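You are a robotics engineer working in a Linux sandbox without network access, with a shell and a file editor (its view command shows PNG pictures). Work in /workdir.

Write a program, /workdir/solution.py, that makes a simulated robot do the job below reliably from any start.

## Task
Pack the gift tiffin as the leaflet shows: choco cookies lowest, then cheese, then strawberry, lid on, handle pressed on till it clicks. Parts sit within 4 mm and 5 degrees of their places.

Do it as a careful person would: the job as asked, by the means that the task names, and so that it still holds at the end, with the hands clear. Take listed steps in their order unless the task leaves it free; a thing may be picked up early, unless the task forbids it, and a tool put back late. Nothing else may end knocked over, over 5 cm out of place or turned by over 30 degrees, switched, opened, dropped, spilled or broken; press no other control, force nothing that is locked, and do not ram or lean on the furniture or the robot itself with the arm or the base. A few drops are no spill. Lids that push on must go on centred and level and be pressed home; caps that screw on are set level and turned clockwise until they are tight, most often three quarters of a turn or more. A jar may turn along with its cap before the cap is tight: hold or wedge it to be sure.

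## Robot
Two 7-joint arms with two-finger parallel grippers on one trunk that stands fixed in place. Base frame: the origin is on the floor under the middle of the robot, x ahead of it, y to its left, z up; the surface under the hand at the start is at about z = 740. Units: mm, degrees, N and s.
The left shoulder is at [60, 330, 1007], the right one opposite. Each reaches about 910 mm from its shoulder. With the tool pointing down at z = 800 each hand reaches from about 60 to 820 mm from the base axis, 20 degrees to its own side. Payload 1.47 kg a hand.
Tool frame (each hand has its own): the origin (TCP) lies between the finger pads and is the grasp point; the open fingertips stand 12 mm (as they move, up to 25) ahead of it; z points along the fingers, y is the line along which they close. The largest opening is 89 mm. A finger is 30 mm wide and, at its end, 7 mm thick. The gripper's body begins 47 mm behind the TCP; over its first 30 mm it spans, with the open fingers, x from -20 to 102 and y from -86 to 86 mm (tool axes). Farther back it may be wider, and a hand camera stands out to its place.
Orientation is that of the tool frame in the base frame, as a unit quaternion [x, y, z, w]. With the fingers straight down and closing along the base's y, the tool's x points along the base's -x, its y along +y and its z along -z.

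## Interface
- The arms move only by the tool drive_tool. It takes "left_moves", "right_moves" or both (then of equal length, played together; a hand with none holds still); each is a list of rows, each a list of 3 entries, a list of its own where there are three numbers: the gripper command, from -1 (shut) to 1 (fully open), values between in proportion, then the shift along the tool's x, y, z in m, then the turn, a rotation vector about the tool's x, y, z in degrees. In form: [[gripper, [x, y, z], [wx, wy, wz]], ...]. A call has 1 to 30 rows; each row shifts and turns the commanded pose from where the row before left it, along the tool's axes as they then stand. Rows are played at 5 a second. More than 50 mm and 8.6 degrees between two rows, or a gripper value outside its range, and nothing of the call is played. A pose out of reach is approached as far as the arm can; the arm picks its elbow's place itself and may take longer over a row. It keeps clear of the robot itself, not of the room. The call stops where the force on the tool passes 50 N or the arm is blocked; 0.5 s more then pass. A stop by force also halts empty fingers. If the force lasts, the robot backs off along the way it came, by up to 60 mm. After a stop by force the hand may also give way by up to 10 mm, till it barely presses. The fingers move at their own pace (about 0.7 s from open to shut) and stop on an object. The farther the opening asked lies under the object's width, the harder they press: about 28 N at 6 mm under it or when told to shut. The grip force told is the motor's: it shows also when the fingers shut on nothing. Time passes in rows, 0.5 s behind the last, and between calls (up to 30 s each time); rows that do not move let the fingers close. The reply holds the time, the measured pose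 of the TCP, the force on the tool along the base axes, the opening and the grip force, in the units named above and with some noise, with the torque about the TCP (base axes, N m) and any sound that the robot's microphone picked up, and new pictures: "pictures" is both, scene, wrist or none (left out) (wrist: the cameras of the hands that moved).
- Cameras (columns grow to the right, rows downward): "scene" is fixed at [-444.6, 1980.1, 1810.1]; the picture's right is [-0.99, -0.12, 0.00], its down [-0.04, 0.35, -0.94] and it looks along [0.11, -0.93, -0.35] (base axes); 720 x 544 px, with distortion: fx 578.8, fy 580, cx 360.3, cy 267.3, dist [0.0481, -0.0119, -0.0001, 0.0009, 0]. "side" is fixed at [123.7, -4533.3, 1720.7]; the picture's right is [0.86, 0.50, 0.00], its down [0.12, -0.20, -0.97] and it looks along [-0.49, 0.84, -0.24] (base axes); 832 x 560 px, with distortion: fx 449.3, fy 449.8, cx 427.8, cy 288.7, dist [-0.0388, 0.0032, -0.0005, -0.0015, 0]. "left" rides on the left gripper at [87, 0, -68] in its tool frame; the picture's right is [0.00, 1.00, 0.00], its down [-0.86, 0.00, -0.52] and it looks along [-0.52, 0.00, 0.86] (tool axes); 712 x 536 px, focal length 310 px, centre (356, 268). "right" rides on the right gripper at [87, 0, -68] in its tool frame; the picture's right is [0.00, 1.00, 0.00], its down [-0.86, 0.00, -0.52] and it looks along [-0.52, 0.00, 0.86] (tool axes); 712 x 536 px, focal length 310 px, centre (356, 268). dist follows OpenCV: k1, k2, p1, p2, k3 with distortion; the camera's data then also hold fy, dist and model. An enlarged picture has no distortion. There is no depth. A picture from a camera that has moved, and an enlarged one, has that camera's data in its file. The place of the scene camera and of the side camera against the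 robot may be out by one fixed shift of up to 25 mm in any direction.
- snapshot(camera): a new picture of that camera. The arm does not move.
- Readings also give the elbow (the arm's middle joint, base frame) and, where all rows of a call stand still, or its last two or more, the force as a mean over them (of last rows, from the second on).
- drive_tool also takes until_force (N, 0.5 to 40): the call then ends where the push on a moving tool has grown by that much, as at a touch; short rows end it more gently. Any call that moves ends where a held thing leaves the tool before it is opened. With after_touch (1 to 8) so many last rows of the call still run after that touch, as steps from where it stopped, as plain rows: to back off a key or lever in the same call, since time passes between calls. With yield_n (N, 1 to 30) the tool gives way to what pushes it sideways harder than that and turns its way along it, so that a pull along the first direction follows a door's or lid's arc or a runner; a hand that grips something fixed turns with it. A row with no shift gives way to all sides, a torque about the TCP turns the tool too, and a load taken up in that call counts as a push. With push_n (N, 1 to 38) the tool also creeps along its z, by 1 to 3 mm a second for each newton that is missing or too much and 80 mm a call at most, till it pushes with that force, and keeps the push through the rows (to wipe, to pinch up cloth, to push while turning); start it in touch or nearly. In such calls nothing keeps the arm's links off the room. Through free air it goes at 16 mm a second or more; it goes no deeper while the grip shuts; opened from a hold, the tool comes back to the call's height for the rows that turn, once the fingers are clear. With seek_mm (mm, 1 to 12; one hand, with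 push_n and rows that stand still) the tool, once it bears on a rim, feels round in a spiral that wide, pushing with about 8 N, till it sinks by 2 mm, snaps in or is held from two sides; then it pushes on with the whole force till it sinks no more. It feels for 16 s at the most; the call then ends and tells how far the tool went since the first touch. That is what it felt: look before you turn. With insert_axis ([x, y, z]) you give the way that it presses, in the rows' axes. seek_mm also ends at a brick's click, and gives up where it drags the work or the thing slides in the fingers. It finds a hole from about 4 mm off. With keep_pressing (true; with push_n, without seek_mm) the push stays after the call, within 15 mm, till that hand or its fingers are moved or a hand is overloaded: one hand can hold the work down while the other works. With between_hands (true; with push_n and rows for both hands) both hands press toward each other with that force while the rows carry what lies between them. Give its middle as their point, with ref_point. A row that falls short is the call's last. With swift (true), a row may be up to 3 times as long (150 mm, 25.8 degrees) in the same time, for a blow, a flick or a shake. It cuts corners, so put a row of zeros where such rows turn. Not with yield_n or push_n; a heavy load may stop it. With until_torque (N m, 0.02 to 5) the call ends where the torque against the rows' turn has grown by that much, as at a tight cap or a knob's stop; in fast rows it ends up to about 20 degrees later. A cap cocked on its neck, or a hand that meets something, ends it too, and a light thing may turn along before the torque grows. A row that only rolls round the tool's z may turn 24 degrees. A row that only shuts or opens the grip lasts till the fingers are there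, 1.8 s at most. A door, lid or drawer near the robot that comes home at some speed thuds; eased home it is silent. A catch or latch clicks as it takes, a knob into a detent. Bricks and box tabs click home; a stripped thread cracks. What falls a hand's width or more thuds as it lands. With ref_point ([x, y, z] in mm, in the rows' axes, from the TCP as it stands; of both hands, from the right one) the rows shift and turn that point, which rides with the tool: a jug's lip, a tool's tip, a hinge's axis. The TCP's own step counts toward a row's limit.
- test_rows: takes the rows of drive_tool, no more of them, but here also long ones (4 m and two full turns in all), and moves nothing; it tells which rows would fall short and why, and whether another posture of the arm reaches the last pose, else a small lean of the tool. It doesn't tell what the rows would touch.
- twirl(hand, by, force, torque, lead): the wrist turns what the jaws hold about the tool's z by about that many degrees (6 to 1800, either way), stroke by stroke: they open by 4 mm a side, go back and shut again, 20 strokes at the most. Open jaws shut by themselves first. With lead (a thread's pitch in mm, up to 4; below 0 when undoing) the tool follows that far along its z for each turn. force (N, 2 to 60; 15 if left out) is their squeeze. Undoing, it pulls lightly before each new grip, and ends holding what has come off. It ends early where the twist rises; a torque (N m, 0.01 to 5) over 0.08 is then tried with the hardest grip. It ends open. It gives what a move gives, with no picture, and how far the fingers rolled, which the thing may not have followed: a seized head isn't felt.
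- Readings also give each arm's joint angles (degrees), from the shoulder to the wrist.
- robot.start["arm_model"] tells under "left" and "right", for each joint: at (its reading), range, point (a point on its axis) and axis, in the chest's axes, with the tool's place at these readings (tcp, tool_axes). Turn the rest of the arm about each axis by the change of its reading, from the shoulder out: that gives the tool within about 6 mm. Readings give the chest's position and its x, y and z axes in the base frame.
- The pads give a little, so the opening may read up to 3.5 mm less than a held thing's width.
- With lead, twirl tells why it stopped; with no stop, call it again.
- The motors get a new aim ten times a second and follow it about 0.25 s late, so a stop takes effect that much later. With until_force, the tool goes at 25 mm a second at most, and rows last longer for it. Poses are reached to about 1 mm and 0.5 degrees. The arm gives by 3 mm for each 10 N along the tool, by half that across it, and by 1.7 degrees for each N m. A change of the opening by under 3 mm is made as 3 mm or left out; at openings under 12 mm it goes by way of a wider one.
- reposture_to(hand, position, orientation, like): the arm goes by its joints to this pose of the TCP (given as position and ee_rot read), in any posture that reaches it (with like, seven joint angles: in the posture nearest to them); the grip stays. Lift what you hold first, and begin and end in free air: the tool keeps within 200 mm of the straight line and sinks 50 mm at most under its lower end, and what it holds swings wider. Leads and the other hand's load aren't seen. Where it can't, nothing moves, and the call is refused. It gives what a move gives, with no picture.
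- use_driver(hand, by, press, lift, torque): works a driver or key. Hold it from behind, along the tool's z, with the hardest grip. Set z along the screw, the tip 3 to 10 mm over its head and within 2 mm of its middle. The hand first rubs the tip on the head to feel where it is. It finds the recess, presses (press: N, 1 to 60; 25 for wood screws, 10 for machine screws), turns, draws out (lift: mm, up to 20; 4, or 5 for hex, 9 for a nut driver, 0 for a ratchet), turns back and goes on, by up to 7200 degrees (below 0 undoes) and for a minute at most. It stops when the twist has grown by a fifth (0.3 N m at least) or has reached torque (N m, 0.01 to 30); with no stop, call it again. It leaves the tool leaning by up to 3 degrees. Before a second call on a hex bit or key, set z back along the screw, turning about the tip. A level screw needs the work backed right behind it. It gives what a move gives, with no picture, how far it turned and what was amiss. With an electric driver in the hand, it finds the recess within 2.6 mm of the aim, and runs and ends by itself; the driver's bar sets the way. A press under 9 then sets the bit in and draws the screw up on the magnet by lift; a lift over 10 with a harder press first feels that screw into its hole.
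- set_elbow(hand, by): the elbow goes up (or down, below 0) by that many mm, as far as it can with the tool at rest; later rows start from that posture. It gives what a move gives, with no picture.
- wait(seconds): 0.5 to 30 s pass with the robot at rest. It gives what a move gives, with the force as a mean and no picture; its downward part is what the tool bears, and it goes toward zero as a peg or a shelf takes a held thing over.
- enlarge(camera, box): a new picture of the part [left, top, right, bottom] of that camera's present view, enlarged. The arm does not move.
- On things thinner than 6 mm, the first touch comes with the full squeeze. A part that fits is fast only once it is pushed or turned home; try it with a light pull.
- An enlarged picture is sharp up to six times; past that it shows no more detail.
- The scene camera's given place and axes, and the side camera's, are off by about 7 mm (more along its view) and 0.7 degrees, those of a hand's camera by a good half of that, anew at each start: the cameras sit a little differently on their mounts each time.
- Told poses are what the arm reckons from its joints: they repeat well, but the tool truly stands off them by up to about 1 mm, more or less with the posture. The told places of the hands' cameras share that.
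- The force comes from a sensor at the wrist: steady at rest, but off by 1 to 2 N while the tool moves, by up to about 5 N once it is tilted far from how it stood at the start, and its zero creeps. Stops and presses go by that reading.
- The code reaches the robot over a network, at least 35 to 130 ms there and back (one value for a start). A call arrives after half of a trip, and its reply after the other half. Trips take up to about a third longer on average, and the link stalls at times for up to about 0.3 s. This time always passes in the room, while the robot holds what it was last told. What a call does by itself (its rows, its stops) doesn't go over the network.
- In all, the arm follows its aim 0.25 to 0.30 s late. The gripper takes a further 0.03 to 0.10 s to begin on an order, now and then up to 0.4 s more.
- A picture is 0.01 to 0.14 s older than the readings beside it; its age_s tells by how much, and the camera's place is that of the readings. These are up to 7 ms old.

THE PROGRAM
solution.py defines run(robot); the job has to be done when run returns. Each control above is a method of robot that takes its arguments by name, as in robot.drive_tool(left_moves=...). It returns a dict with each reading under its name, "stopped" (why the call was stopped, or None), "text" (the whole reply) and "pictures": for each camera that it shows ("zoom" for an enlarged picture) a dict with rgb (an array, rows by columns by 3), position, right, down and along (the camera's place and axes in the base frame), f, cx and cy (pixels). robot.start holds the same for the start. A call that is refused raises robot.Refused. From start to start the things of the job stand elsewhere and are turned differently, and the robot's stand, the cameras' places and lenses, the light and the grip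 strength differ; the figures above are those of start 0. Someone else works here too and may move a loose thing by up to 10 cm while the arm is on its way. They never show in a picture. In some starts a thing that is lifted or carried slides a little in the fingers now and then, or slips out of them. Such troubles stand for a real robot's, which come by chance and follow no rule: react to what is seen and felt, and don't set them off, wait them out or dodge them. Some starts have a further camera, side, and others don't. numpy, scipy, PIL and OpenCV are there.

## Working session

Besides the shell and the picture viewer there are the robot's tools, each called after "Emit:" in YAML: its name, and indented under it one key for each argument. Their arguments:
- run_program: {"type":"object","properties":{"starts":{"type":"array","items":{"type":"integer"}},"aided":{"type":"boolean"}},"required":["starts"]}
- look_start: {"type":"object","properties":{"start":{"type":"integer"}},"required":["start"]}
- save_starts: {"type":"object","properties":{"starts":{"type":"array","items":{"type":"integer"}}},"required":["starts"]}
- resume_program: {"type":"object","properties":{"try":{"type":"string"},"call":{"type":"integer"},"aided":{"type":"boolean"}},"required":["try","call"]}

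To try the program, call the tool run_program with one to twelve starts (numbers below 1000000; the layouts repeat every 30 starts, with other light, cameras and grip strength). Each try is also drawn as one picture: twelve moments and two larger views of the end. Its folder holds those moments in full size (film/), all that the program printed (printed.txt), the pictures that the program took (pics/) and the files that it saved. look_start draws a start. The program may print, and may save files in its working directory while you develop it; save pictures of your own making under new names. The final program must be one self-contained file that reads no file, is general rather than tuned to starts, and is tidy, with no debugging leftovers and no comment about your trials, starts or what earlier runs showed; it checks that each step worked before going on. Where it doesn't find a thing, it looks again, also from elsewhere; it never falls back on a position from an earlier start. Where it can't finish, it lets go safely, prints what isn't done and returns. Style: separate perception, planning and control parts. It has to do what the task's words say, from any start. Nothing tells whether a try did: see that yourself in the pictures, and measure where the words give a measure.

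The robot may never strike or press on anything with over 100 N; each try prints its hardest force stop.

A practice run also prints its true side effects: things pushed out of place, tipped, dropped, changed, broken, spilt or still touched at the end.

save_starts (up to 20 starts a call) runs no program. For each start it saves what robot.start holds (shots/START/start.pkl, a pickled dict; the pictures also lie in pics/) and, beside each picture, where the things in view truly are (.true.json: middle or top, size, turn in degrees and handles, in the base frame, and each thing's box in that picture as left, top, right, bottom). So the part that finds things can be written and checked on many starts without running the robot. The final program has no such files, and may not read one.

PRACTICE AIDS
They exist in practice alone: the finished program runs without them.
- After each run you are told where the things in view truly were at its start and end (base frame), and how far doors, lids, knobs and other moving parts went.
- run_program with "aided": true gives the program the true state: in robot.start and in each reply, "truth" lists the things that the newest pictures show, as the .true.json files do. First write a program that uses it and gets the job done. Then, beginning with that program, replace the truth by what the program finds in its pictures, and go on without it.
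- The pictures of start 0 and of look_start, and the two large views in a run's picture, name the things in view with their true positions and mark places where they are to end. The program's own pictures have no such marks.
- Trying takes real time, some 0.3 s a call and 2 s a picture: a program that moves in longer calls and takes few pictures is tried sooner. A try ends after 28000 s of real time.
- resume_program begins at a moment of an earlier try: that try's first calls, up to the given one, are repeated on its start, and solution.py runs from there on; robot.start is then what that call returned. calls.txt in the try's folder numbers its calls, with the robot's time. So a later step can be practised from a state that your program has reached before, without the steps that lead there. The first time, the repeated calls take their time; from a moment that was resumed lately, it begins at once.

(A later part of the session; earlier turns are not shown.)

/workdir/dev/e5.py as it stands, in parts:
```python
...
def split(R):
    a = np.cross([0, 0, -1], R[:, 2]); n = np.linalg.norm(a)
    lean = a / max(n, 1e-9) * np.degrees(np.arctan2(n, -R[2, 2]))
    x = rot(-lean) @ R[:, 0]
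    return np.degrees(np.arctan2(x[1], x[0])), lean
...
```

Emit:
run_program:
  starts: [154,155,156,157,158,159,160,161,162]

```text
start 154: the program ran to its end; ended at 626 s after 280 calls; force stops 0; side effects: none; picture: runs/048_start154/film.png
truly, at the start (base frame, mm): tiffin carrier frame middle [593.0, 434.0, 820.0], turned -108.0 degrees; enamel tin middle [464.0, 196.0, 762.0], turned -79.0 degrees; choco cookie stack middle [451.0, -34.0, 754.0], turned 1.0 degrees; enamel tin middle [377.0, 434.0, 762.0], turned 135.0 degrees; cheese cookie stack middle [370.0, -200.0, 754.0], turned 171.0 degrees; enamel tin middle [457.0, 597.0, 762.0], turned 171.0 degrees; strawberry cookie stack middle [356.0, -48.0, 754.0], turned 162.0 degrees; enamel lid middle [561.0, 16.0, 756.0], turned 39.0 degrees; carrying handle middle [659.0, -226.0, 759.0], turned -163.0 degrees; handle rest middle [632.0, -243.0, 752.0], turned -60.0 degrees; tiffin leaflet middle [805.0, 113.0, 873.0], turned -79.0 degrees
truly, at the end (base frame, mm): tiffin carrier frame middle [593.0, 434.0, 820.0], turned -108.0 degrees; enamel tin middle [593.0, 434.0, 851.0], turned 72.0 degrees; choco cookie stack middle [594.0, 434.0, 766.0], turned 66.0 degrees; enamel tin middle [593.0, 435.0, 809.0], turned -109.0 degrees; cheese cookie stack middle [593.0, 434.0, 808.0], turned -93.0 degrees; enamel tin middle [593.0, 435.0, 767.0], turned -108.0 degrees; strawberry cookie stack middle [594.0, 434.0, 850.0], turned -95.0 degrees; enamel lid middle [593.0, 434.0, 884.0], turned 97.0 degrees; carrying handle middle [593.0, 434.0, 921.0], turned -108.0 degrees
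The tiffin is packed and its handle has clicked.

start 155: the program ran to its end; ended at 617 s after 284 calls; force stops 0; side effects: none; picture: runs/048_start155/film.png
truly, at the start (base frame, mm): tiffin carrier frame middle [454.0, 219.0, 820.0], turned -28.0 degrees; enamel tin middle [278.0, 409.0, 762.0], turned -173.0 degrees; choco cookie stack middle [304.0, 219.0, 754.0], turned 8.0 degrees; enamel tin middle [577.0, 416.0, 762.0], turned -179.0 degrees; cheese cookie stack middle [337.0, -236.0, 754.0], turned 108.0 degrees; enamel tin middle [315.0, 573.0, 762.0], turned 64.0 degrees; strawberry cookie stack middle [256.0, 62.0, 754.0], turned 65.0 degrees; enamel lid middle [439.0, 72.0, 756.0], turned -10.0 degrees; carrying handle middle [446.0, -128.0, 759.0], turned 2.0 degrees; handle rest middle [479.0, -170.0, 752.0], turned -89.0 degrees; tiffin leaflet middle [697.0, 107.0, 873.0], turned -98.0 degrees
truly, at the end (base frame, mm): tiffin carrier frame middle [455.0, 218.0, 820.0], turned -27.0 degrees; enamel tin middle [456.0, 219.0, 809.0], turned 153.0 degrees; choco cookie stack middle [455.0, 218.0, 766.0], turned 28.0 degrees; enamel tin middle [456.0, 219.0, 767.0], turned 153.0 degrees; cheese cookie stack middle [454.0, 219.0, 808.0], turned 177.0 degrees; enamel tin middle [456.0, 219.0, 851.0], turned -27.0 degrees; strawberry cookie stack middle [455.0, 218.0, 850.0], turned 100.0 degrees; enamel lid middle [455.0, 218.0, 884.0], turned 6.0 degrees; carrying handle middle [455.0, 218.0, 921.0], turned 153.0 degrees
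The tiffin is packed and its handle has clicked.

start 156: the program ran to its end; ended at 608 s after 283 calls; force stops 0; side effects: none; picture: runs/048_start156/film.png
truly, at the start (base frame, mm): tiffin carrier frame middle [488.0, 104.0, 820.0], turned -93.0 degrees; enamel tin middle [339.0, 246.0, 762.0], turned -99.0 degrees; choco cookie stack middle [372.0, 107.0, 754.0], turned -172.0 degrees; enamel tin middle [607.0, 408.0, 762.0], turned -125.0 degrees; cheese cookie stack middle [345.0, -130.0, 754.0], turned -132.0 degrees; enamel tin middle [434.0, 549.0, 762.0], turned 129.0 degrees; strawberry cookie stack middle [517.0, 260.0, 754.0], turned -87.0 degrees; enamel lid middle [349.0, -9.0, 756.0], turned 8.0 degrees; carrying handle middle [464.0, -108.0, 748.0], turned 1.0 degrees; handle rest middle [570.0, -200.0, 752.0], turned -90.0 degrees
truly, at the end (base frame, mm): tiffin carrier frame middle [489.0, 103.0, 820.0], turned -93.0 degrees; enamel tin middle [489.0, 103.0, 767.0], turned -93.0 degrees; choco cookie stack middle [489.0, 104.0, 766.0], turned 132.0 degrees; enamel tin middle [489.0, 102.0, 809.0], turned 87.0 degrees; cheese cookie stack middle [487.0, 104.0, 808.0], turned -59.0 degrees; enamel tin middle [489.0, 103.0, 851.0], turned 87.0 degrees; strawberry cookie stack middle [488.0, 104.0, 850.0], turned 158.0 degrees; enamel lid middle [488.0, 104.0, 884.0], turned 43.0 degrees; carrying handle middle [489.0, 103.0, 921.0], turned 87.0 degrees
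The tiffin is packed and its handle has clicked.

start 157: the program ran to its end; ended at 592 s after 266 calls; force stops 0; side effects: none; picture: runs/048_start157/film.png
truly, at the start (base frame, mm): tiffin carrier frame middle [448.0, 10.0, 820.0], turned 91.0 degrees; enamel tin middle [352.0, 270.0, 762.0], turned 130.0 degrees; choco cookie stack middle [317.0, -85.0, 754.0], turned -118.0 degrees; enamel tin middle [539.0, 170.0, 762.0], turned -159.0 degrees; cheese cookie stack middle [403.0, -246.0, 754.0], turned -131.0 degrees; enamel tin middle [414.0, 500.0, 762.0], turned -118.0 degrees; strawberry cookie stack middle [564.0, 32.0, 754.0], turned -24.0 degrees; enamel lid middle [298.0, 96.0, 756.0], turned -134.0 degrees; carrying handle middle [537.0, -319.0, 760.0], turned -83.0 degrees; handle rest middle [532.0, -229.0, 752.0], turned -123.0 degrees
truly, at the end (base frame, mm): tiffin carrier frame middle [449.0, 9.0, 820.0], turned 90.0 degrees; enamel tin middle [449.0, 9.0, 809.0], turned 89.0 degrees; choco cookie stack middle [450.0, 9.0, 766.0], turned -121.0 degrees; enamel tin middle [450.0, 9.0, 767.0], turned 90.0 degrees; cheese cookie stack middle [450.0, 9.0, 808.0], turned -126.0 degrees; enamel tin middle [449.0, 9.0, 851.0], turned 90.0 degrees; strawberry cookie stack middle [449.0, 11.0, 850.0], turned -106.0 degrees; enamel lid middle [449.0, 10.0, 884.0], turned -123.0 degrees; carrying handle middle [449.0, 9.0, 921.0], turned 89.0 degrees
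Trying again with the tin: the tin had moved
The tiffin is packed and its handle has clicked.

start 158: the program ran to its end; ended at 735 s after 334 calls; force stops 0; side effects: none; picture: runs/048_start158/film.png
truly, at the start (base frame, mm): tiffin carrier frame middle [556.0, 269.0, 820.0], turned 82.0 degrees; enamel tin middle [290.0, 298.0, 762.0], turned -122.0 degrees; choco cookie stack middle [322.0, -58.0, 754.0], turned -161.0 degrees; enamel tin middle [517.0, 472.0, 762.0], turned 1.0 degrees; cheese cookie stack middle [446.0, -170.0, 754.0], turned -172.0 degrees; enamel tin middle [341.0, 573.0, 762.0], turned 97.0 degrees; strawberry cookie stack middle [245.0, 123.0, 754.0], turned 124.0 degrees; enamel lid middle [440.0, 37.0, 756.0], turned -76.0 degrees; carrying handle middle [611.0, -125.0, 756.0], turned -74.0 degrees; tiffin leaflet middle [754.0, 384.0, 873.0], turned -83.0 degrees; handle rest middle [624.0, -62.0, 752.0], turned -55.0 degrees
truly, at the end (base frame, mm): tiffin carrier frame middle [556.0, 269.0, 820.0], turned 82.0 degrees; enamel tin middle [557.0, 269.0, 809.0], turned -98.0 degrees; choco cookie stack middle [556.0, 269.0, 766.0], turned -46.0 degrees; enamel tin middle [557.0, 268.0, 767.0], turned 82.0 degrees; cheese cookie stack middle [556.0, 268.0, 808.0], turned -77.0 degrees; enamel tin middle [556.0, 268.0, 851.0], turned 82.0 degrees; strawberry cookie stack middle [555.0, 267.0, 850.0], turned -122.0 degrees; enamel lid middle [555.0, 268.0, 884.0], turned -40.0 degrees; carrying handle middle [556.0, 269.0, 921.0], turned -98.0 degrees
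Trying again with the tin: stopped in row 8 (left hand): the held thing left the tool; the commanded pose is now the measured one
Trying again with the tin: stopped in row 4 (left hand): the held thing left the tool; the commanded pose is now the measured one
Trying again with the tin: stopped in row 9 (left hand): the held thing left the tool; the commanded pose is now the measured one
The tiffin is packed and its handle has clicked.

start 159: the program ran to its end; ended at 764 s after 339 calls; force stops 0; side effects: none; picture: runs/048_start159/film.png
truly, at the start (base frame, mm): tiffin carrier frame middle [430.0, 129.0, 820.0], turned 73.0 degrees; enamel tin middle [363.0, 353.0, 762.0], turned -176.0 degrees; choco cookie stack middle [322.0, 257.0, 754.0], turned -90.0 degrees; enamel tin middle [525.0, 336.0, 762.0], turned 81.0 degrees; cheese cookie stack middle [579.0, 90.0, 754.0], turned 82.0 degrees; enamel tin middle [436.0, 565.0, 762.0], turned 62.0 degrees; strawberry cookie stack middle [284.0, 19.0, 754.0], turned 26.0 degrees; enamel lid middle [386.0, -279.0, 756.0], turned -51.0 degrees; carrying handle middle [554.0, -256.0, 756.0], turned -166.0 degrees; handle rest middle [582.0, -186.0, 752.0], turned -105.0 degrees
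truly, at the end (base frame, mm): tiffin carrier frame middle [430.0, 129.0, 820.0], turned 73.0 degrees; enamel tin middle [430.0, 129.0, 809.0], turned 73.0 degrees; choco cookie stack middle [431.0, 129.0, 766.0], turned -90.0 degrees; enamel tin middle [431.0, 128.0, 767.0], turned -107.0 degrees; cheese cookie stack middle [430.0, 130.0, 808.0], turned 74.0 degrees; enamel tin middle [430.0, 129.0, 851.0], turned -107.0 degrees; strawberry cookie stack middle [429.0, 131.0, 850.0], turned -13.0 degrees; enamel lid middle [429.0, 129.0, 884.0], turned -8.0 degrees; carrying handle middle [430.0, 129.0, 921.0], turned 73.0 degrees
Trying again with the tin: stopped in row 6 (left hand): the held thing left the tool; the commanded pose is now the measured one
Trying again with the tin: stopped in row 9 (left hand): the held thing left the tool; the commanded pose is now the measured one
The tiffin is packed and its handle has clicked.

start 160: the program ran to its end; ended at 619 s after 283 calls; force stops 0; side effects: none; picture: runs/048_start160/film.png
truly, at the start (base frame, mm): tiffin carrier frame middle [335.0, 322.0, 820.0], turned -63.0 degrees; enamel tin middle [248.0, 500.0, 762.0], turned -103.0 degrees; choco cookie stack middle [238.0, -39.0, 754.0], turned -17.0 degrees; enamel tin middle [435.0, 493.0, 762.0], turned -24.0 degrees; cheese cookie stack middle [448.0, 92.0, 754.0], turned 7.0 degrees; enamel tin middle [411.0, 721.0, 762.0], turned 33.0 degrees; strawberry cookie stack middle [356.0, -66.0, 754.0], turned 80.0 degrees; enamel lid middle [326.0, 150.0, 756.0], turned 68.0 degrees; carrying handle middle [516.0, 236.0, 748.0], turned 45.0 degrees; handle rest middle [470.0, -50.0, 752.0], turned -90.0 degrees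; tiffin leaflet middle [709.0, 273.0, 873.0], turned -89.0 degrees
truly, at the end (base frame, mm): tiffin carrier frame middle [335.0, 322.0, 820.0], turned -63.0 degrees; enamel tin middle [334.0, 322.0, 767.0], turned 117.0 degrees; choco cookie stack middle [335.0, 321.0, 766.0], turned 7.0 degrees; enamel tin middle [336.0, 321.0, 809.0], turned -63.0 degrees; cheese cookie stack middle [334.0, 322.0, 808.0], turned 29.0 degrees; enamel tin middle [334.0, 321.0, 851.0], turned -63.0 degrees; strawberry cookie stack middle [334.0, 321.0, 850.0], turned 88.0 degrees; enamel lid middle [334.0, 321.0, 884.0], turned 78.0 degrees; carrying handle middle [335.0, 322.0, 921.0], turned 117.0 degrees; pineapple roll pack middle [380.0, -840.0, 749.0], turned -5.0 degrees
The tiffin is packed and its handle has clicked.

start 161: the program ran to its end; ended at 625 s after 278 calls; force stops 0; side effects: none; picture: runs/048_start161/film.png
truly, at the start (base frame, mm): tiffin carrier frame middle [430.0, 264.0, 820.0], turned -175.0 degrees; enamel tin middle [331.0, 471.0, 762.0], turned 4.0 degrees; choco cookie stack middle [225.0, -143.0, 754.0], turned -12.0 degrees; enamel tin middle [510.0, 455.0, 762.0], turned -77.0 degrees; cheese cookie stack middle [296.0, 159.0, 754.0], turned 8.0 degrees; enamel tin middle [349.0, 678.0, 762.0], turned 109.0 degrees; strawberry cookie stack middle [237.0, 56.0, 754.0], turned 176.0 degrees; enamel lid middle [421.0, 87.0, 756.0], turned 33.0 degrees; carrying handle middle [375.0, -94.0, 762.0], turned -41.0 degrees; handle rest middle [351.0, -127.0, 752.0], turned -68.0 degrees; tiffin leaflet middle [721.0, 213.0, 873.0], turned -79.0 degrees
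truly, at the end (base frame, mm): tiffin carrier frame middle [430.0, 264.0, 820.0], turned -175.0 degrees; enamel tin middle [430.0, 264.0, 809.0], turned 5.0 degrees; choco cookie stack middle [430.0, 264.0, 766.0], turned 35.0 degrees; enamel tin middle [431.0, 264.0, 767.0], turned -175.0 degrees; cheese cookie stack middle [430.0, 264.0, 808.0], turned 17.0 degrees; enamel tin middle [431.0, 264.0, 851.0], turned 5.0 degrees; strawberry cookie stack middle [429.0, 264.0, 850.0], turned -134.0 degrees; enamel lid middle [430.0, 265.0, 884.0], turned 53.0 degrees; carrying handle middle [430.0, 264.0, 921.0], turned -175.0 degrees
Trying again with the tin: the tin had moved
The tiffin is packed and its handle has clicked.

start 162: the program ran to its end; ended at 726 s after 314 calls; force stops 0; side effects: none; picture: runs/048_start162/film.png
truly, at the start (base frame, mm): tiffin carrier frame middle [488.0, 230.0, 820.0], turned 8.0 degrees; enamel tin middle [357.0, 437.0, 762.0], turned -73.0 degrees; choco cookie stack middle [353.0, 189.0, 754.0], turned 83.0 degrees; enamel tin middle [523.0, 490.0, 762.0], turned -12.0 degrees; cheese cookie stack middle [336.0, 26.0, 754.0], turned 131.0 degrees; enamel tin middle [475.0, 676.0, 762.0], turned -176.0 degrees; strawberry cookie stack middle [438.0, 4.0, 754.0], turned 4.0 degrees; enamel lid middle [528.0, 102.0, 756.0], turned -100.0 degrees; carrying handle middle [359.0, -107.0, 748.0], turned 163.0 degrees; handle rest middle [520.0, -50.0, 752.0], turned -90.0 degrees
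truly, at the end (base frame, mm): tiffin carrier frame middle [490.0, 230.0, 820.0], turned 8.0 degrees; enamel tin middle [491.0, 230.0, 767.0], turned -172.0 degrees; choco cookie stack middle [490.0, 230.0, 766.0], turned 77.0 degrees; enamel tin middle [491.0, 230.0, 809.0], turned 7.0 degrees; cheese cookie stack middle [489.0, 231.0, 808.0], turned 154.0 degrees; enamel tin middle [490.0, 230.0, 851.0], turned -172.0 degrees; strawberry cookie stack middle [488.0, 230.0, 850.0], turned 13.0 degrees; enamel lid middle [490.0, 230.0, 884.0], turned -75.0 degrees; carrying handle middle [490.0, 230.0, 921.0], turned 8.0 degrees; pineapple roll pack middle [430.0, -840.0, 749.0], turned -5.0 degrees
Trying again with the tin: the tin had moved
Trying again with the handle: stopped in row 10 (left hand): the held thing left the tool; the commanded pose is now the measured one
The tiffin is packed and its handle has clicked.
```

Emit:
run_program:
  starts: [163,164,166,167,168,169,170,171,172]

```text
start 163: the program ran to its end; ended at 615 s after 275 calls; force stops 0; side effects: none; picture: runs/049_start163/film.png
truly, at the start (base frame, mm): tiffin carrier frame middle [547.0, 284.0, 820.0], turned -2.0 degrees; enamel tin middle [312.0, 407.0, 762.0], turned 173.0 degrees; choco cookie stack middle [292.0, 210.0, 754.0], turned -11.0 degrees; enamel tin middle [475.0, 565.0, 762.0], turned 170.0 degrees; cheese cookie stack middle [292.0, 57.0, 754.0], turned -128.0 degrees; enamel tin middle [337.0, 607.0, 762.0], turned 91.0 degrees; strawberry cookie stack middle [439.0, 52.0, 754.0], turned 128.0 degrees; enamel lid middle [392.0, 207.0, 756.0], turned 98.0 degrees; carrying handle middle [474.0, -105.0, 756.0], turned -57.0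 degrees; handle rest middle [565.0, -99.0, 752.0], turned -102.0 degrees
truly, at the end (base frame, mm): tiffin carrier frame middle [548.0, 284.0, 820.0], turned -2.0 degrees; enamel tin middle [549.0, 283.0, 767.0], turned 178.0 degrees; choco cookie stack middle [548.0, 284.0, 766.0], turned -18.0 degrees; enamel tin middle [549.0, 283.0, 809.0], turned 178.0 degrees; cheese cookie stack middle [548.0, 284.0, 808.0], turned -116.0 degrees; enamel tin middle [548.0, 284.0, 851.0], turned -2.0 degrees; strawberry cookie stack middle [548.0, 284.0, 850.0], turned 164.0 degrees; enamel lid middle [547.0, 284.0, 884.0], turned 111.0 degrees; carrying handle middle [548.0, 284.0, 921.0], turned 178.0 degrees; pineapple roll pack middle [430.0, -840.0, 749.0], turned -5.0 degrees
Trying again with the cheese cookies: the cheese cookies had moved
The tiffin is packed and its handle has clicked.

start 164: the program ran to its end; ended at 709 s after 313 calls; force stops 0; side effects: none; picture: runs/049_start164/film.png
truly, at the start (base frame, mm): tiffin carrier frame middle [397.0, 119.0, 820.0], turned 86.0 degrees; enamel tin middle [336.0, 282.0, 762.0], turned 85.0 degrees; choco cookie stack middle [292.0, 116.0, 754.0], turned 85.0 degrees; enamel tin middle [513.0, 306.0, 762.0], turned -117.0 degrees; cheese cookie stack middle [258.0, -65.0, 754.0], turned 10.0 degrees; enamel tin middle [418.0, 558.0, 762.0], turned 27.0 degrees; strawberry cookie stack middle [539.0, 63.0, 754.0], turned 11.0 degrees; enamel lid middle [420.0, -40.0, 756.0], turned 90.0 degrees; carrying handle middle [324.0, -302.0, 748.0], turned -174.0 degrees; handle rest middle [470.0, -200.0, 752.0], turned -90.0 degrees; tiffin leaflet middle [718.0, 65.0, 873.0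], turned -94.0 degrees
truly, at the end (base frame, mm): tiffin carrier frame middle [398.0, 119.0, 820.0], turned 87.0 degrees; enamel tin middle [399.0, 119.0, 767.0], turned 87.0 degrees; choco cookie stack middle [399.0, 119.0, 766.0], turned 16.0 degrees; enamel tin middle [399.0, 119.0, 809.0], turned 87.0 degrees; cheese cookie stack middle [398.0, 119.0, 808.0], turned 18.0 degrees; enamel tin middle [398.0, 118.0, 851.0], turned -94.0 degrees; strawberry cookie stack middle [398.0, 120.0, 850.0], turned -14.0 degrees; enamel lid middle [397.0, 119.0, 884.0], turned 89.0 degrees; carrying handle middle [398.0, 119.0, 921.0], turned 87.0 degrees
Trying again with the tin: stopped in row 8 (left hand): the held thing left the tool; the commanded pose is now the measured one
The tiffin is packed and its handle has clicked.

start 166: the program ran to its end; ended at 570 s after 263 calls; force stops 0; side effects: none; picture: runs/049_start166/film.png
truly, at the start (base frame, mm): tiffin carrier frame middle [553.0, 238.0, 820.0], turned 43.0 degrees; enamel tin middle [373.0, 364.0, 762.0], turned 46.0 degrees; choco cookie stack middle [366.0, 192.0, 754.0], turned 75.0 degrees; enamel tin middle [572.0, 474.0, 762.0], turned -44.0 degrees; cheese cookie stack middle [464.0, -115.0, 754.0], turned -32.0 degrees; enamel tin middle [395.0, 648.0, 762.0], turned 158.0 degrees; strawberry cookie stack middle [449.0, 107.0, 754.0], turned -100.0 degrees; enamel lid middle [617.0, 60.0, 756.0], turned -8.0 degrees; carrying handle middle [588.0, -214.0, 754.0], turned -32.0 degrees; handle rest middle [581.0, -136.0, 752.0], turned -102.0 degrees
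truly, at the end (base frame, mm): tiffin carrier frame middle [553.0, 238.0, 820.0], turned 42.0 degrees; enamel tin middle [554.0, 238.0, 767.0], turned 42.0 degrees; choco cookie stack middle [553.0, 238.0, 766.0], turned 110.0 degrees; enamel tin middle [554.0, 238.0, 809.0], turned 42.0 degrees; cheese cookie stack middle [552.0, 239.0, 808.0], turned 23.0 degrees; enamel tin middle [553.0, 238.0, 851.0], turned -138.0 degrees; strawberry cookie stack middle [552.0, 238.0, 850.0], turned -77.0 degrees; enamel lid middle [552.0, 239.0, 884.0], turned 22.0 degrees; carrying handle middle [553.0, 238.0, 921.0], turned -138.0 degrees
The tiffin is packed and its handle has clicked.

start 167: the program ran to its end; ended at 616 s after 276 calls; force stops 0; side effects: none; picture: runs/049_start167/film.png
truly, at the start (base frame, mm): tiffin carrier frame middle [511.0, 59.0, 820.0], turned 81.0 degrees; enamel tin middle [390.0, 296.0, 762.0], turned 56.0 degrees; choco cookie stack middle [627.0, -190.0, 754.0], turned 17.0 degrees; enamel tin middle [573.0, 256.0, 762.0], turned -65.0 degrees; cheese cookie stack middle [383.0, -55.0, 754.0], turned -51.0 degrees; enamel tin middle [445.0, 508.0, 762.0], turned -169.0 degrees; strawberry cookie stack middle [621.0, 21.0, 754.0], turned -94.0 degrees; enamel lid middle [496.0, -81.0, 756.0], turned 90.0 degrees; carrying handle middle [387.0, -326.0, 753.0], turned 45.0 degrees; handle rest middle [435.0, -238.0, 752.0], turned -70.0 degrees; tiffin leaflet middle [829.0, 137.0, 873.0], turned -95.0 degrees
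truly, at the end (base frame, mm): tiffin carrier frame middle [511.0, 59.0, 820.0], turned 81.0 degrees; enamel tin middle [512.0, 58.0, 809.0], turned -99.0 degrees; choco cookie stack middle [512.0, 59.0, 766.0], turned 62.0 degrees; enamel tin middle [511.0, 59.0, 767.0], turned -98.0 degrees; cheese cookie stack middle [512.0, 60.0, 808.0], turned -67.0 degrees; enamel tin middle [511.0, 59.0, 851.0], turned 82.0 degrees; strawberry cookie stack middle [511.0, 60.0, 850.0], turned -155.0 degrees; enamel lid middle [510.0, 59.0, 884.0], turned 94.0 degrees; carrying handle middle [511.0, 59.0, 921.0], turned 81.0 degrees; handle rest middle [435.0, -238.0, 752.0], turned -70.0 degrees
The tiffin is packed and its handle has clicked.

start 168: the program ran to its end; ended at 567 s after 254 calls; force stops 0; side effects: none; picture: runs/049_start168/film.png
truly, at the start (base frame, mm): tiffin carrier frame middle [505.0, 239.0, 820.0], turned 33.0 degrees; enamel tin middle [320.0, 481.0, 762.0], turned 86.0 degrees; choco cookie stack middle [397.0, -49.0, 754.0], turned -162.0 degrees; enamel tin middle [503.0, 424.0, 762.0], turned 167.0 degrees; cheese cookie stack middle [328.0, -161.0, 754.0], turned 30.0 degrees; enamel tin middle [557.0, 677.0, 762.0], turned -10.0 degrees; strawberry cookie stack middle [342.0, 301.0, 754.0], turned -170.0 degrees; enamel lid middle [332.0, 127.0, 756.0], turned -176.0 degrees; carrying handle middle [557.0, -55.0, 754.0], turned -135.0 degrees; handle rest middle [511.0, -143.0, 752.0], turned -107.0 degrees
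truly, at the end (base frame, mm): tiffin carrier frame middle [505.0, 239.0, 820.0], turned 33.0 degrees; enamel tin middle [506.0, 238.0, 809.0], turned 33.0 degrees; choco cookie stack middle [505.0, 239.0, 766.0], turned -106.0 degrees; enamel tin middle [506.0, 238.0, 767.0], turned -147.0 degrees; enamel tin middle [506.0, 238.0, 851.0], turned 33.0 degrees; strawberry cookie stack middle [505.0, 238.0, 850.0], turned -168.0 degrees; enamel lid middle [504.0, 238.0, 884.0], turned -143.0 degrees; carrying handle middle [505.0, 239.0, 921.0], turned -147.0 degrees
The tiffin is packed and its handle has clicked.

start 169: the program ran to its end; ended at 596 s after 270 calls; force stops 0; side effects: none; picture: runs/049_start169/film.png
truly, at the start (base frame, mm): tiffin carrier frame middle [279.0, 249.0, 820.0], turned 32.0 degrees; enamel tin middle [278.0, 548.0, 762.0], turned -69.0 degrees; choco cookie stack middle [419.0, -162.0, 754.0], turned -10.0 degrees; enamel tin middle [466.0, 513.0, 762.0], turned 6.0 degrees; cheese cookie stack middle [256.0, 42.0, 754.0], turned -138.0 degrees; enamel tin middle [285.0, 762.0, 762.0], turned 86.0 degrees; strawberry cookie stack middle [442.0, 184.0, 754.0], turned 53.0 degrees; enamel lid middle [486.0, 332.0, 756.0], turned -145.0 degrees; carrying handle middle [477.0, 13.0, 756.0], turned -87.0 degrees; handle rest middle [526.0, -62.0, 752.0], turned -63.0 degrees; tiffin leaflet middle [727.0, 280.0, 873.0], turned -83.0 degrees
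truly, at the end (base frame, mm): tiffin carrier frame middle [279.0, 248.0, 820.0], turned 33.0 degrees; enamel tin middle [280.0, 248.0, 767.0], turned 33.0 degrees; choco cookie stack middle [280.0, 248.0, 766.0], turned 46.0 degrees; enamel tin middle [280.0, 247.0, 809.0], turned 33.0 degrees; cheese cookie stack middle [279.0, 247.0, 808.0], turned -81.0 degrees; enamel tin middle [280.0, 247.0, 851.0], turned 33.0 degrees; strawberry cookie stack middle [279.0, 247.0, 850.0], turned 86.0 degrees; enamel lid middle [279.0, 248.0, 884.0], turned -154.0 degrees; carrying handle middle [279.0, 248.0, 921.0], turned -147.0 degrees; pineapple roll pack middle [380.0, -840.0, 749.0], turned -5.0 degrees
The tiffin is packed and its handle has clicked.

start 170: the program ran to its end; ended at 603 s after 272 calls; force stops 0; side effects: none; picture: runs/049_start170/film.png
truly, at the start (base frame, mm): tiffin carrier frame middle [500.0, 270.0, 820.0], turned -90.0 degrees; enamel tin middle [387.0, 497.0, 762.0], turned -168.0 degrees; choco cookie stack middle [347.0, -207.0, 754.0], turned -176.0 degrees; enamel tin middle [584.0, 442.0, 762.0], turned -16.0 degrees; cheese cookie stack middle [446.0, -141.0, 754.0], turned -143.0 degrees; enamel tin middle [426.0, 684.0, 762.0], turned 5.0 degrees; strawberry cookie stack middle [630.0, 291.0, 754.0], turned -164.0 degrees; enamel lid middle [368.0, 131.0, 756.0], turned -52.0 degrees; carrying handle middle [453.0, -4.0, 748.0], turned 161.0 degrees; handle rest middle [570.0, -100.0, 752.0], turned -90.0 degrees
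truly, at the end (base frame, mm): tiffin carrier frame middle [500.0, 270.0, 820.0], turned -90.0 degrees; enamel tin middle [501.0, 269.0, 809.0], turned 90.0 degrees; choco cookie stack middle [501.0, 270.0, 766.0], turned -179.0 degrees; enamel tin middle [501.0, 270.0, 767.0], turned -91.0 degrees; cheese cookie stack middle [501.0, 269.0, 808.0], turned -148.0 degrees; enamel tin middle [501.0, 270.0, 851.0], turned -90.0 degrees; strawberry cookie stack middle [502.0, 271.0, 850.0], turned 116.0 degrees; enamel lid middle [501.0, 270.0, 884.0], turned -71.0 degrees; carrying handle middle [500.0, 270.0, 921.0], turned 90.0 degrees
The tiffin is packed and its handle has clicked.

start 171: the program ran to its end; ended at 704 s after 312 calls; force stops 0; side effects: none; picture: runs/049_start171/film.png
truly, at the start (base frame, mm): tiffin carrier frame middle [611.0, 94.0, 820.0], turned 1.0 degrees; enamel tin middle [498.0, 260.0, 762.0], turned -40.0 degrees; choco cookie stack middle [639.0, -64.0, 754.0], turned 170.0 degrees; enamel tin middle [469.0, 429.0, 762.0], turned 169.0 degrees; cheese cookie stack middle [521.0, -68.0, 754.0], turned -172.0 degrees; enamel tin middle [447.0, 619.0, 762.0], turned 97.0 degrees; strawberry cookie stack middle [393.0, -129.0, 754.0], turned 74.0 degrees; enamel lid middle [420.0, -335.0, 756.0], turned -179.0 degrees; carrying handle middle [321.0, 5.0, 748.0], turned -108.0 degrees; handle rest middle [570.0, -200.0, 752.0], turned -90.0 degrees; tiffin leaflet middle [841.0, 80.0, 873.0], turned -92.0 degrees
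truly, at the end (base frame, mm): tiffin carrier frame middle [612.0, 95.0, 820.0], turned 0.0 degrees; enamel tin middle [613.0, 94.0, 767.0], turned 1.0 degrees; choco cookie stack middle [613.0, 95.0, 766.0], turned 168.0 degrees; enamel tin middle [613.0, 95.0, 809.0], turned -179.0 degrees; cheese cookie stack middle [613.0, 95.0, 808.0], turned -167.0 degrees; enamel tin middle [613.0, 95.0, 851.0], turned 0.0 degrees; strawberry cookie stack middle [613.0, 95.0, 850.0], turned 107.0 degrees; enamel lid middle [612.0, 94.0, 884.0], turned -129.0 degrees; carrying handle middle [612.0, 95.0, 921.0], turned -180.0 degrees
Trying again with the choco cookies: the choco cookies had moved
The tiffin is packed and its handle has clicked.

start 172: the program ran to its end; ended at 607 s after 276 calls; force stops 0; side effects: none; picture: runs/049_start172/film.png
truly, at the start (base frame, mm): tiffin carrier frame middle [530.0, 66.0, 820.0], turned -133.0 degrees; enamel tin middle [413.0, 350.0, 762.0], turned -137.0 degrees; choco cookie stack middle [344.0, -133.0, 754.0], turned -59.0 degrees; enamel tin middle [332.0, 145.0, 762.0], turned 36.0 degrees; cheese cookie stack middle [383.0, -261.0, 754.0], turned -177.0 degrees; enamel tin middle [606.0, 290.0, 762.0], turned 106.0 degrees; strawberry cookie stack middle [374.0, -344.0, 754.0], turned -174.0 degrees; enamel lid middle [528.0, -92.0, 756.0], turned 18.0 degrees; carrying handle middle [611.0, -237.0, 759.0], turned 12.0 degrees; handle rest middle [637.0, -277.0, 752.0], turned -94.0 degrees
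truly, at the end (base frame, mm): tiffin carrier frame middle [530.0, 66.0, 820.0], turned -133.0 degrees; enamel tin middle [530.0, 65.0, 851.0], turned -133.0 degrees; choco cookie stack middle [530.0, 65.0, 766.0], turned 21.0 degrees; enamel tin middle [530.0, 65.0, 767.0], turned 46.0 degrees; cheese cookie stack middle [529.0, 65.0, 808.0], turned -96.0 degrees; enamel tin middle [530.0, 65.0, 809.0], turned -133.0 degrees; strawberry cookie stack middle [529.0, 65.0, 850.0], turned -133.0 degrees; enamel lid middle [529.0, 66.0, 884.0], turned 23.0 degrees; carrying handle middle [530.0, 66.0, 921.0], turned -133.0 degrees
The tiffin is packed and its handle has clicked.
```

```bash
cd /workdir/runs; python - <<'E'
import glob,cv2,numpy as np
fs=sorted(glob.glob('049_start168/pics/*_zoom.png'))[1::2]
ims=[]
for f in fs:
    im=cv2.resize(cv2.imread(f),(240,180),interpolation=cv2.INTER_AREA)
    cv2.putText(im,'168:'+f.split('/')[-1][:3],(3,14),0,0.5,(0,0,255),1); ims.append(im)
while len(ims)%5: ims.append(0*ims[0])
cv2.imwrite('/tmp/a.png',np.vstack([np.hstack(ims[i:i+5]) for i in range(0,len(ims),5)]))
E
md5sum /workdir/solution.py 04[789]_start*/solution.py | cut -c1-32 | sort | uniq -c
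echo "slips:"; grep -c "left the tool" 04[789]_start*/printed.txt | grep -v ':0'
grep -h "left the tool" 04[789]_start*/printed.txt | cut -d: -f1 | sort | uniq -c
echo "moved:"; grep -c "had moved" 04[789]_start*/printed.txt | grep -v ':0'
echo other; cat 04[789]_start*/printed.txt | grep -v "left the tool\|had moved" | sort | uniq -c
```

```text
     31 44130a11c063e810d3b82954b2e1142e
slips:
047_start147/printed.txt:1
047_start148/printed.txt:2
047_start153/printed.txt:2
048_start158/printed.txt:3
048_start159/printed.txt:2
048_start162/printed.txt:1
049_start164/printed.txt:1
      3 Trying again with the handle
      9 Trying again with the tin
moved:
047_start145/printed.txt:1
047_start147/printed.txt:1
047_start149/printed.txt:1
047_start153/printed.txt:1
048_start157/printed.txt:1
048_start161/printed.txt:1
048_start162/printed.txt:1
049_start163/printed.txt:1
049_start171/printed.txt:1
other
     30 The tiffin is packed and its handle has clicked.
```

View /tmp/a.png

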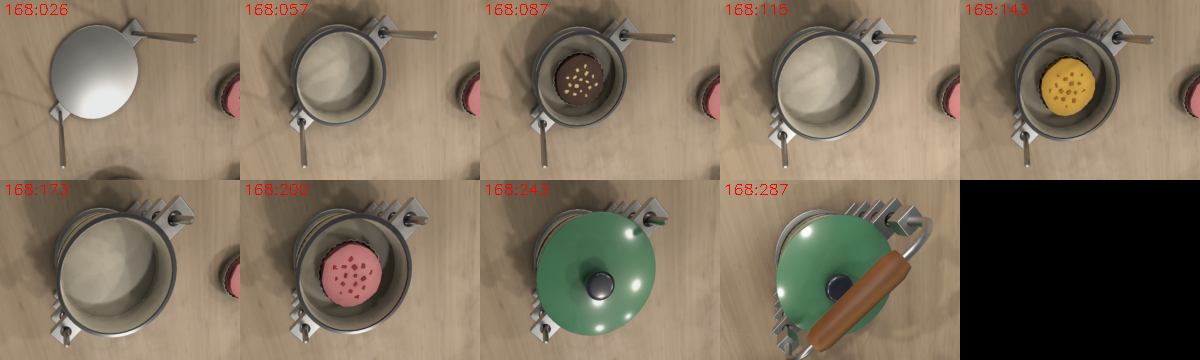

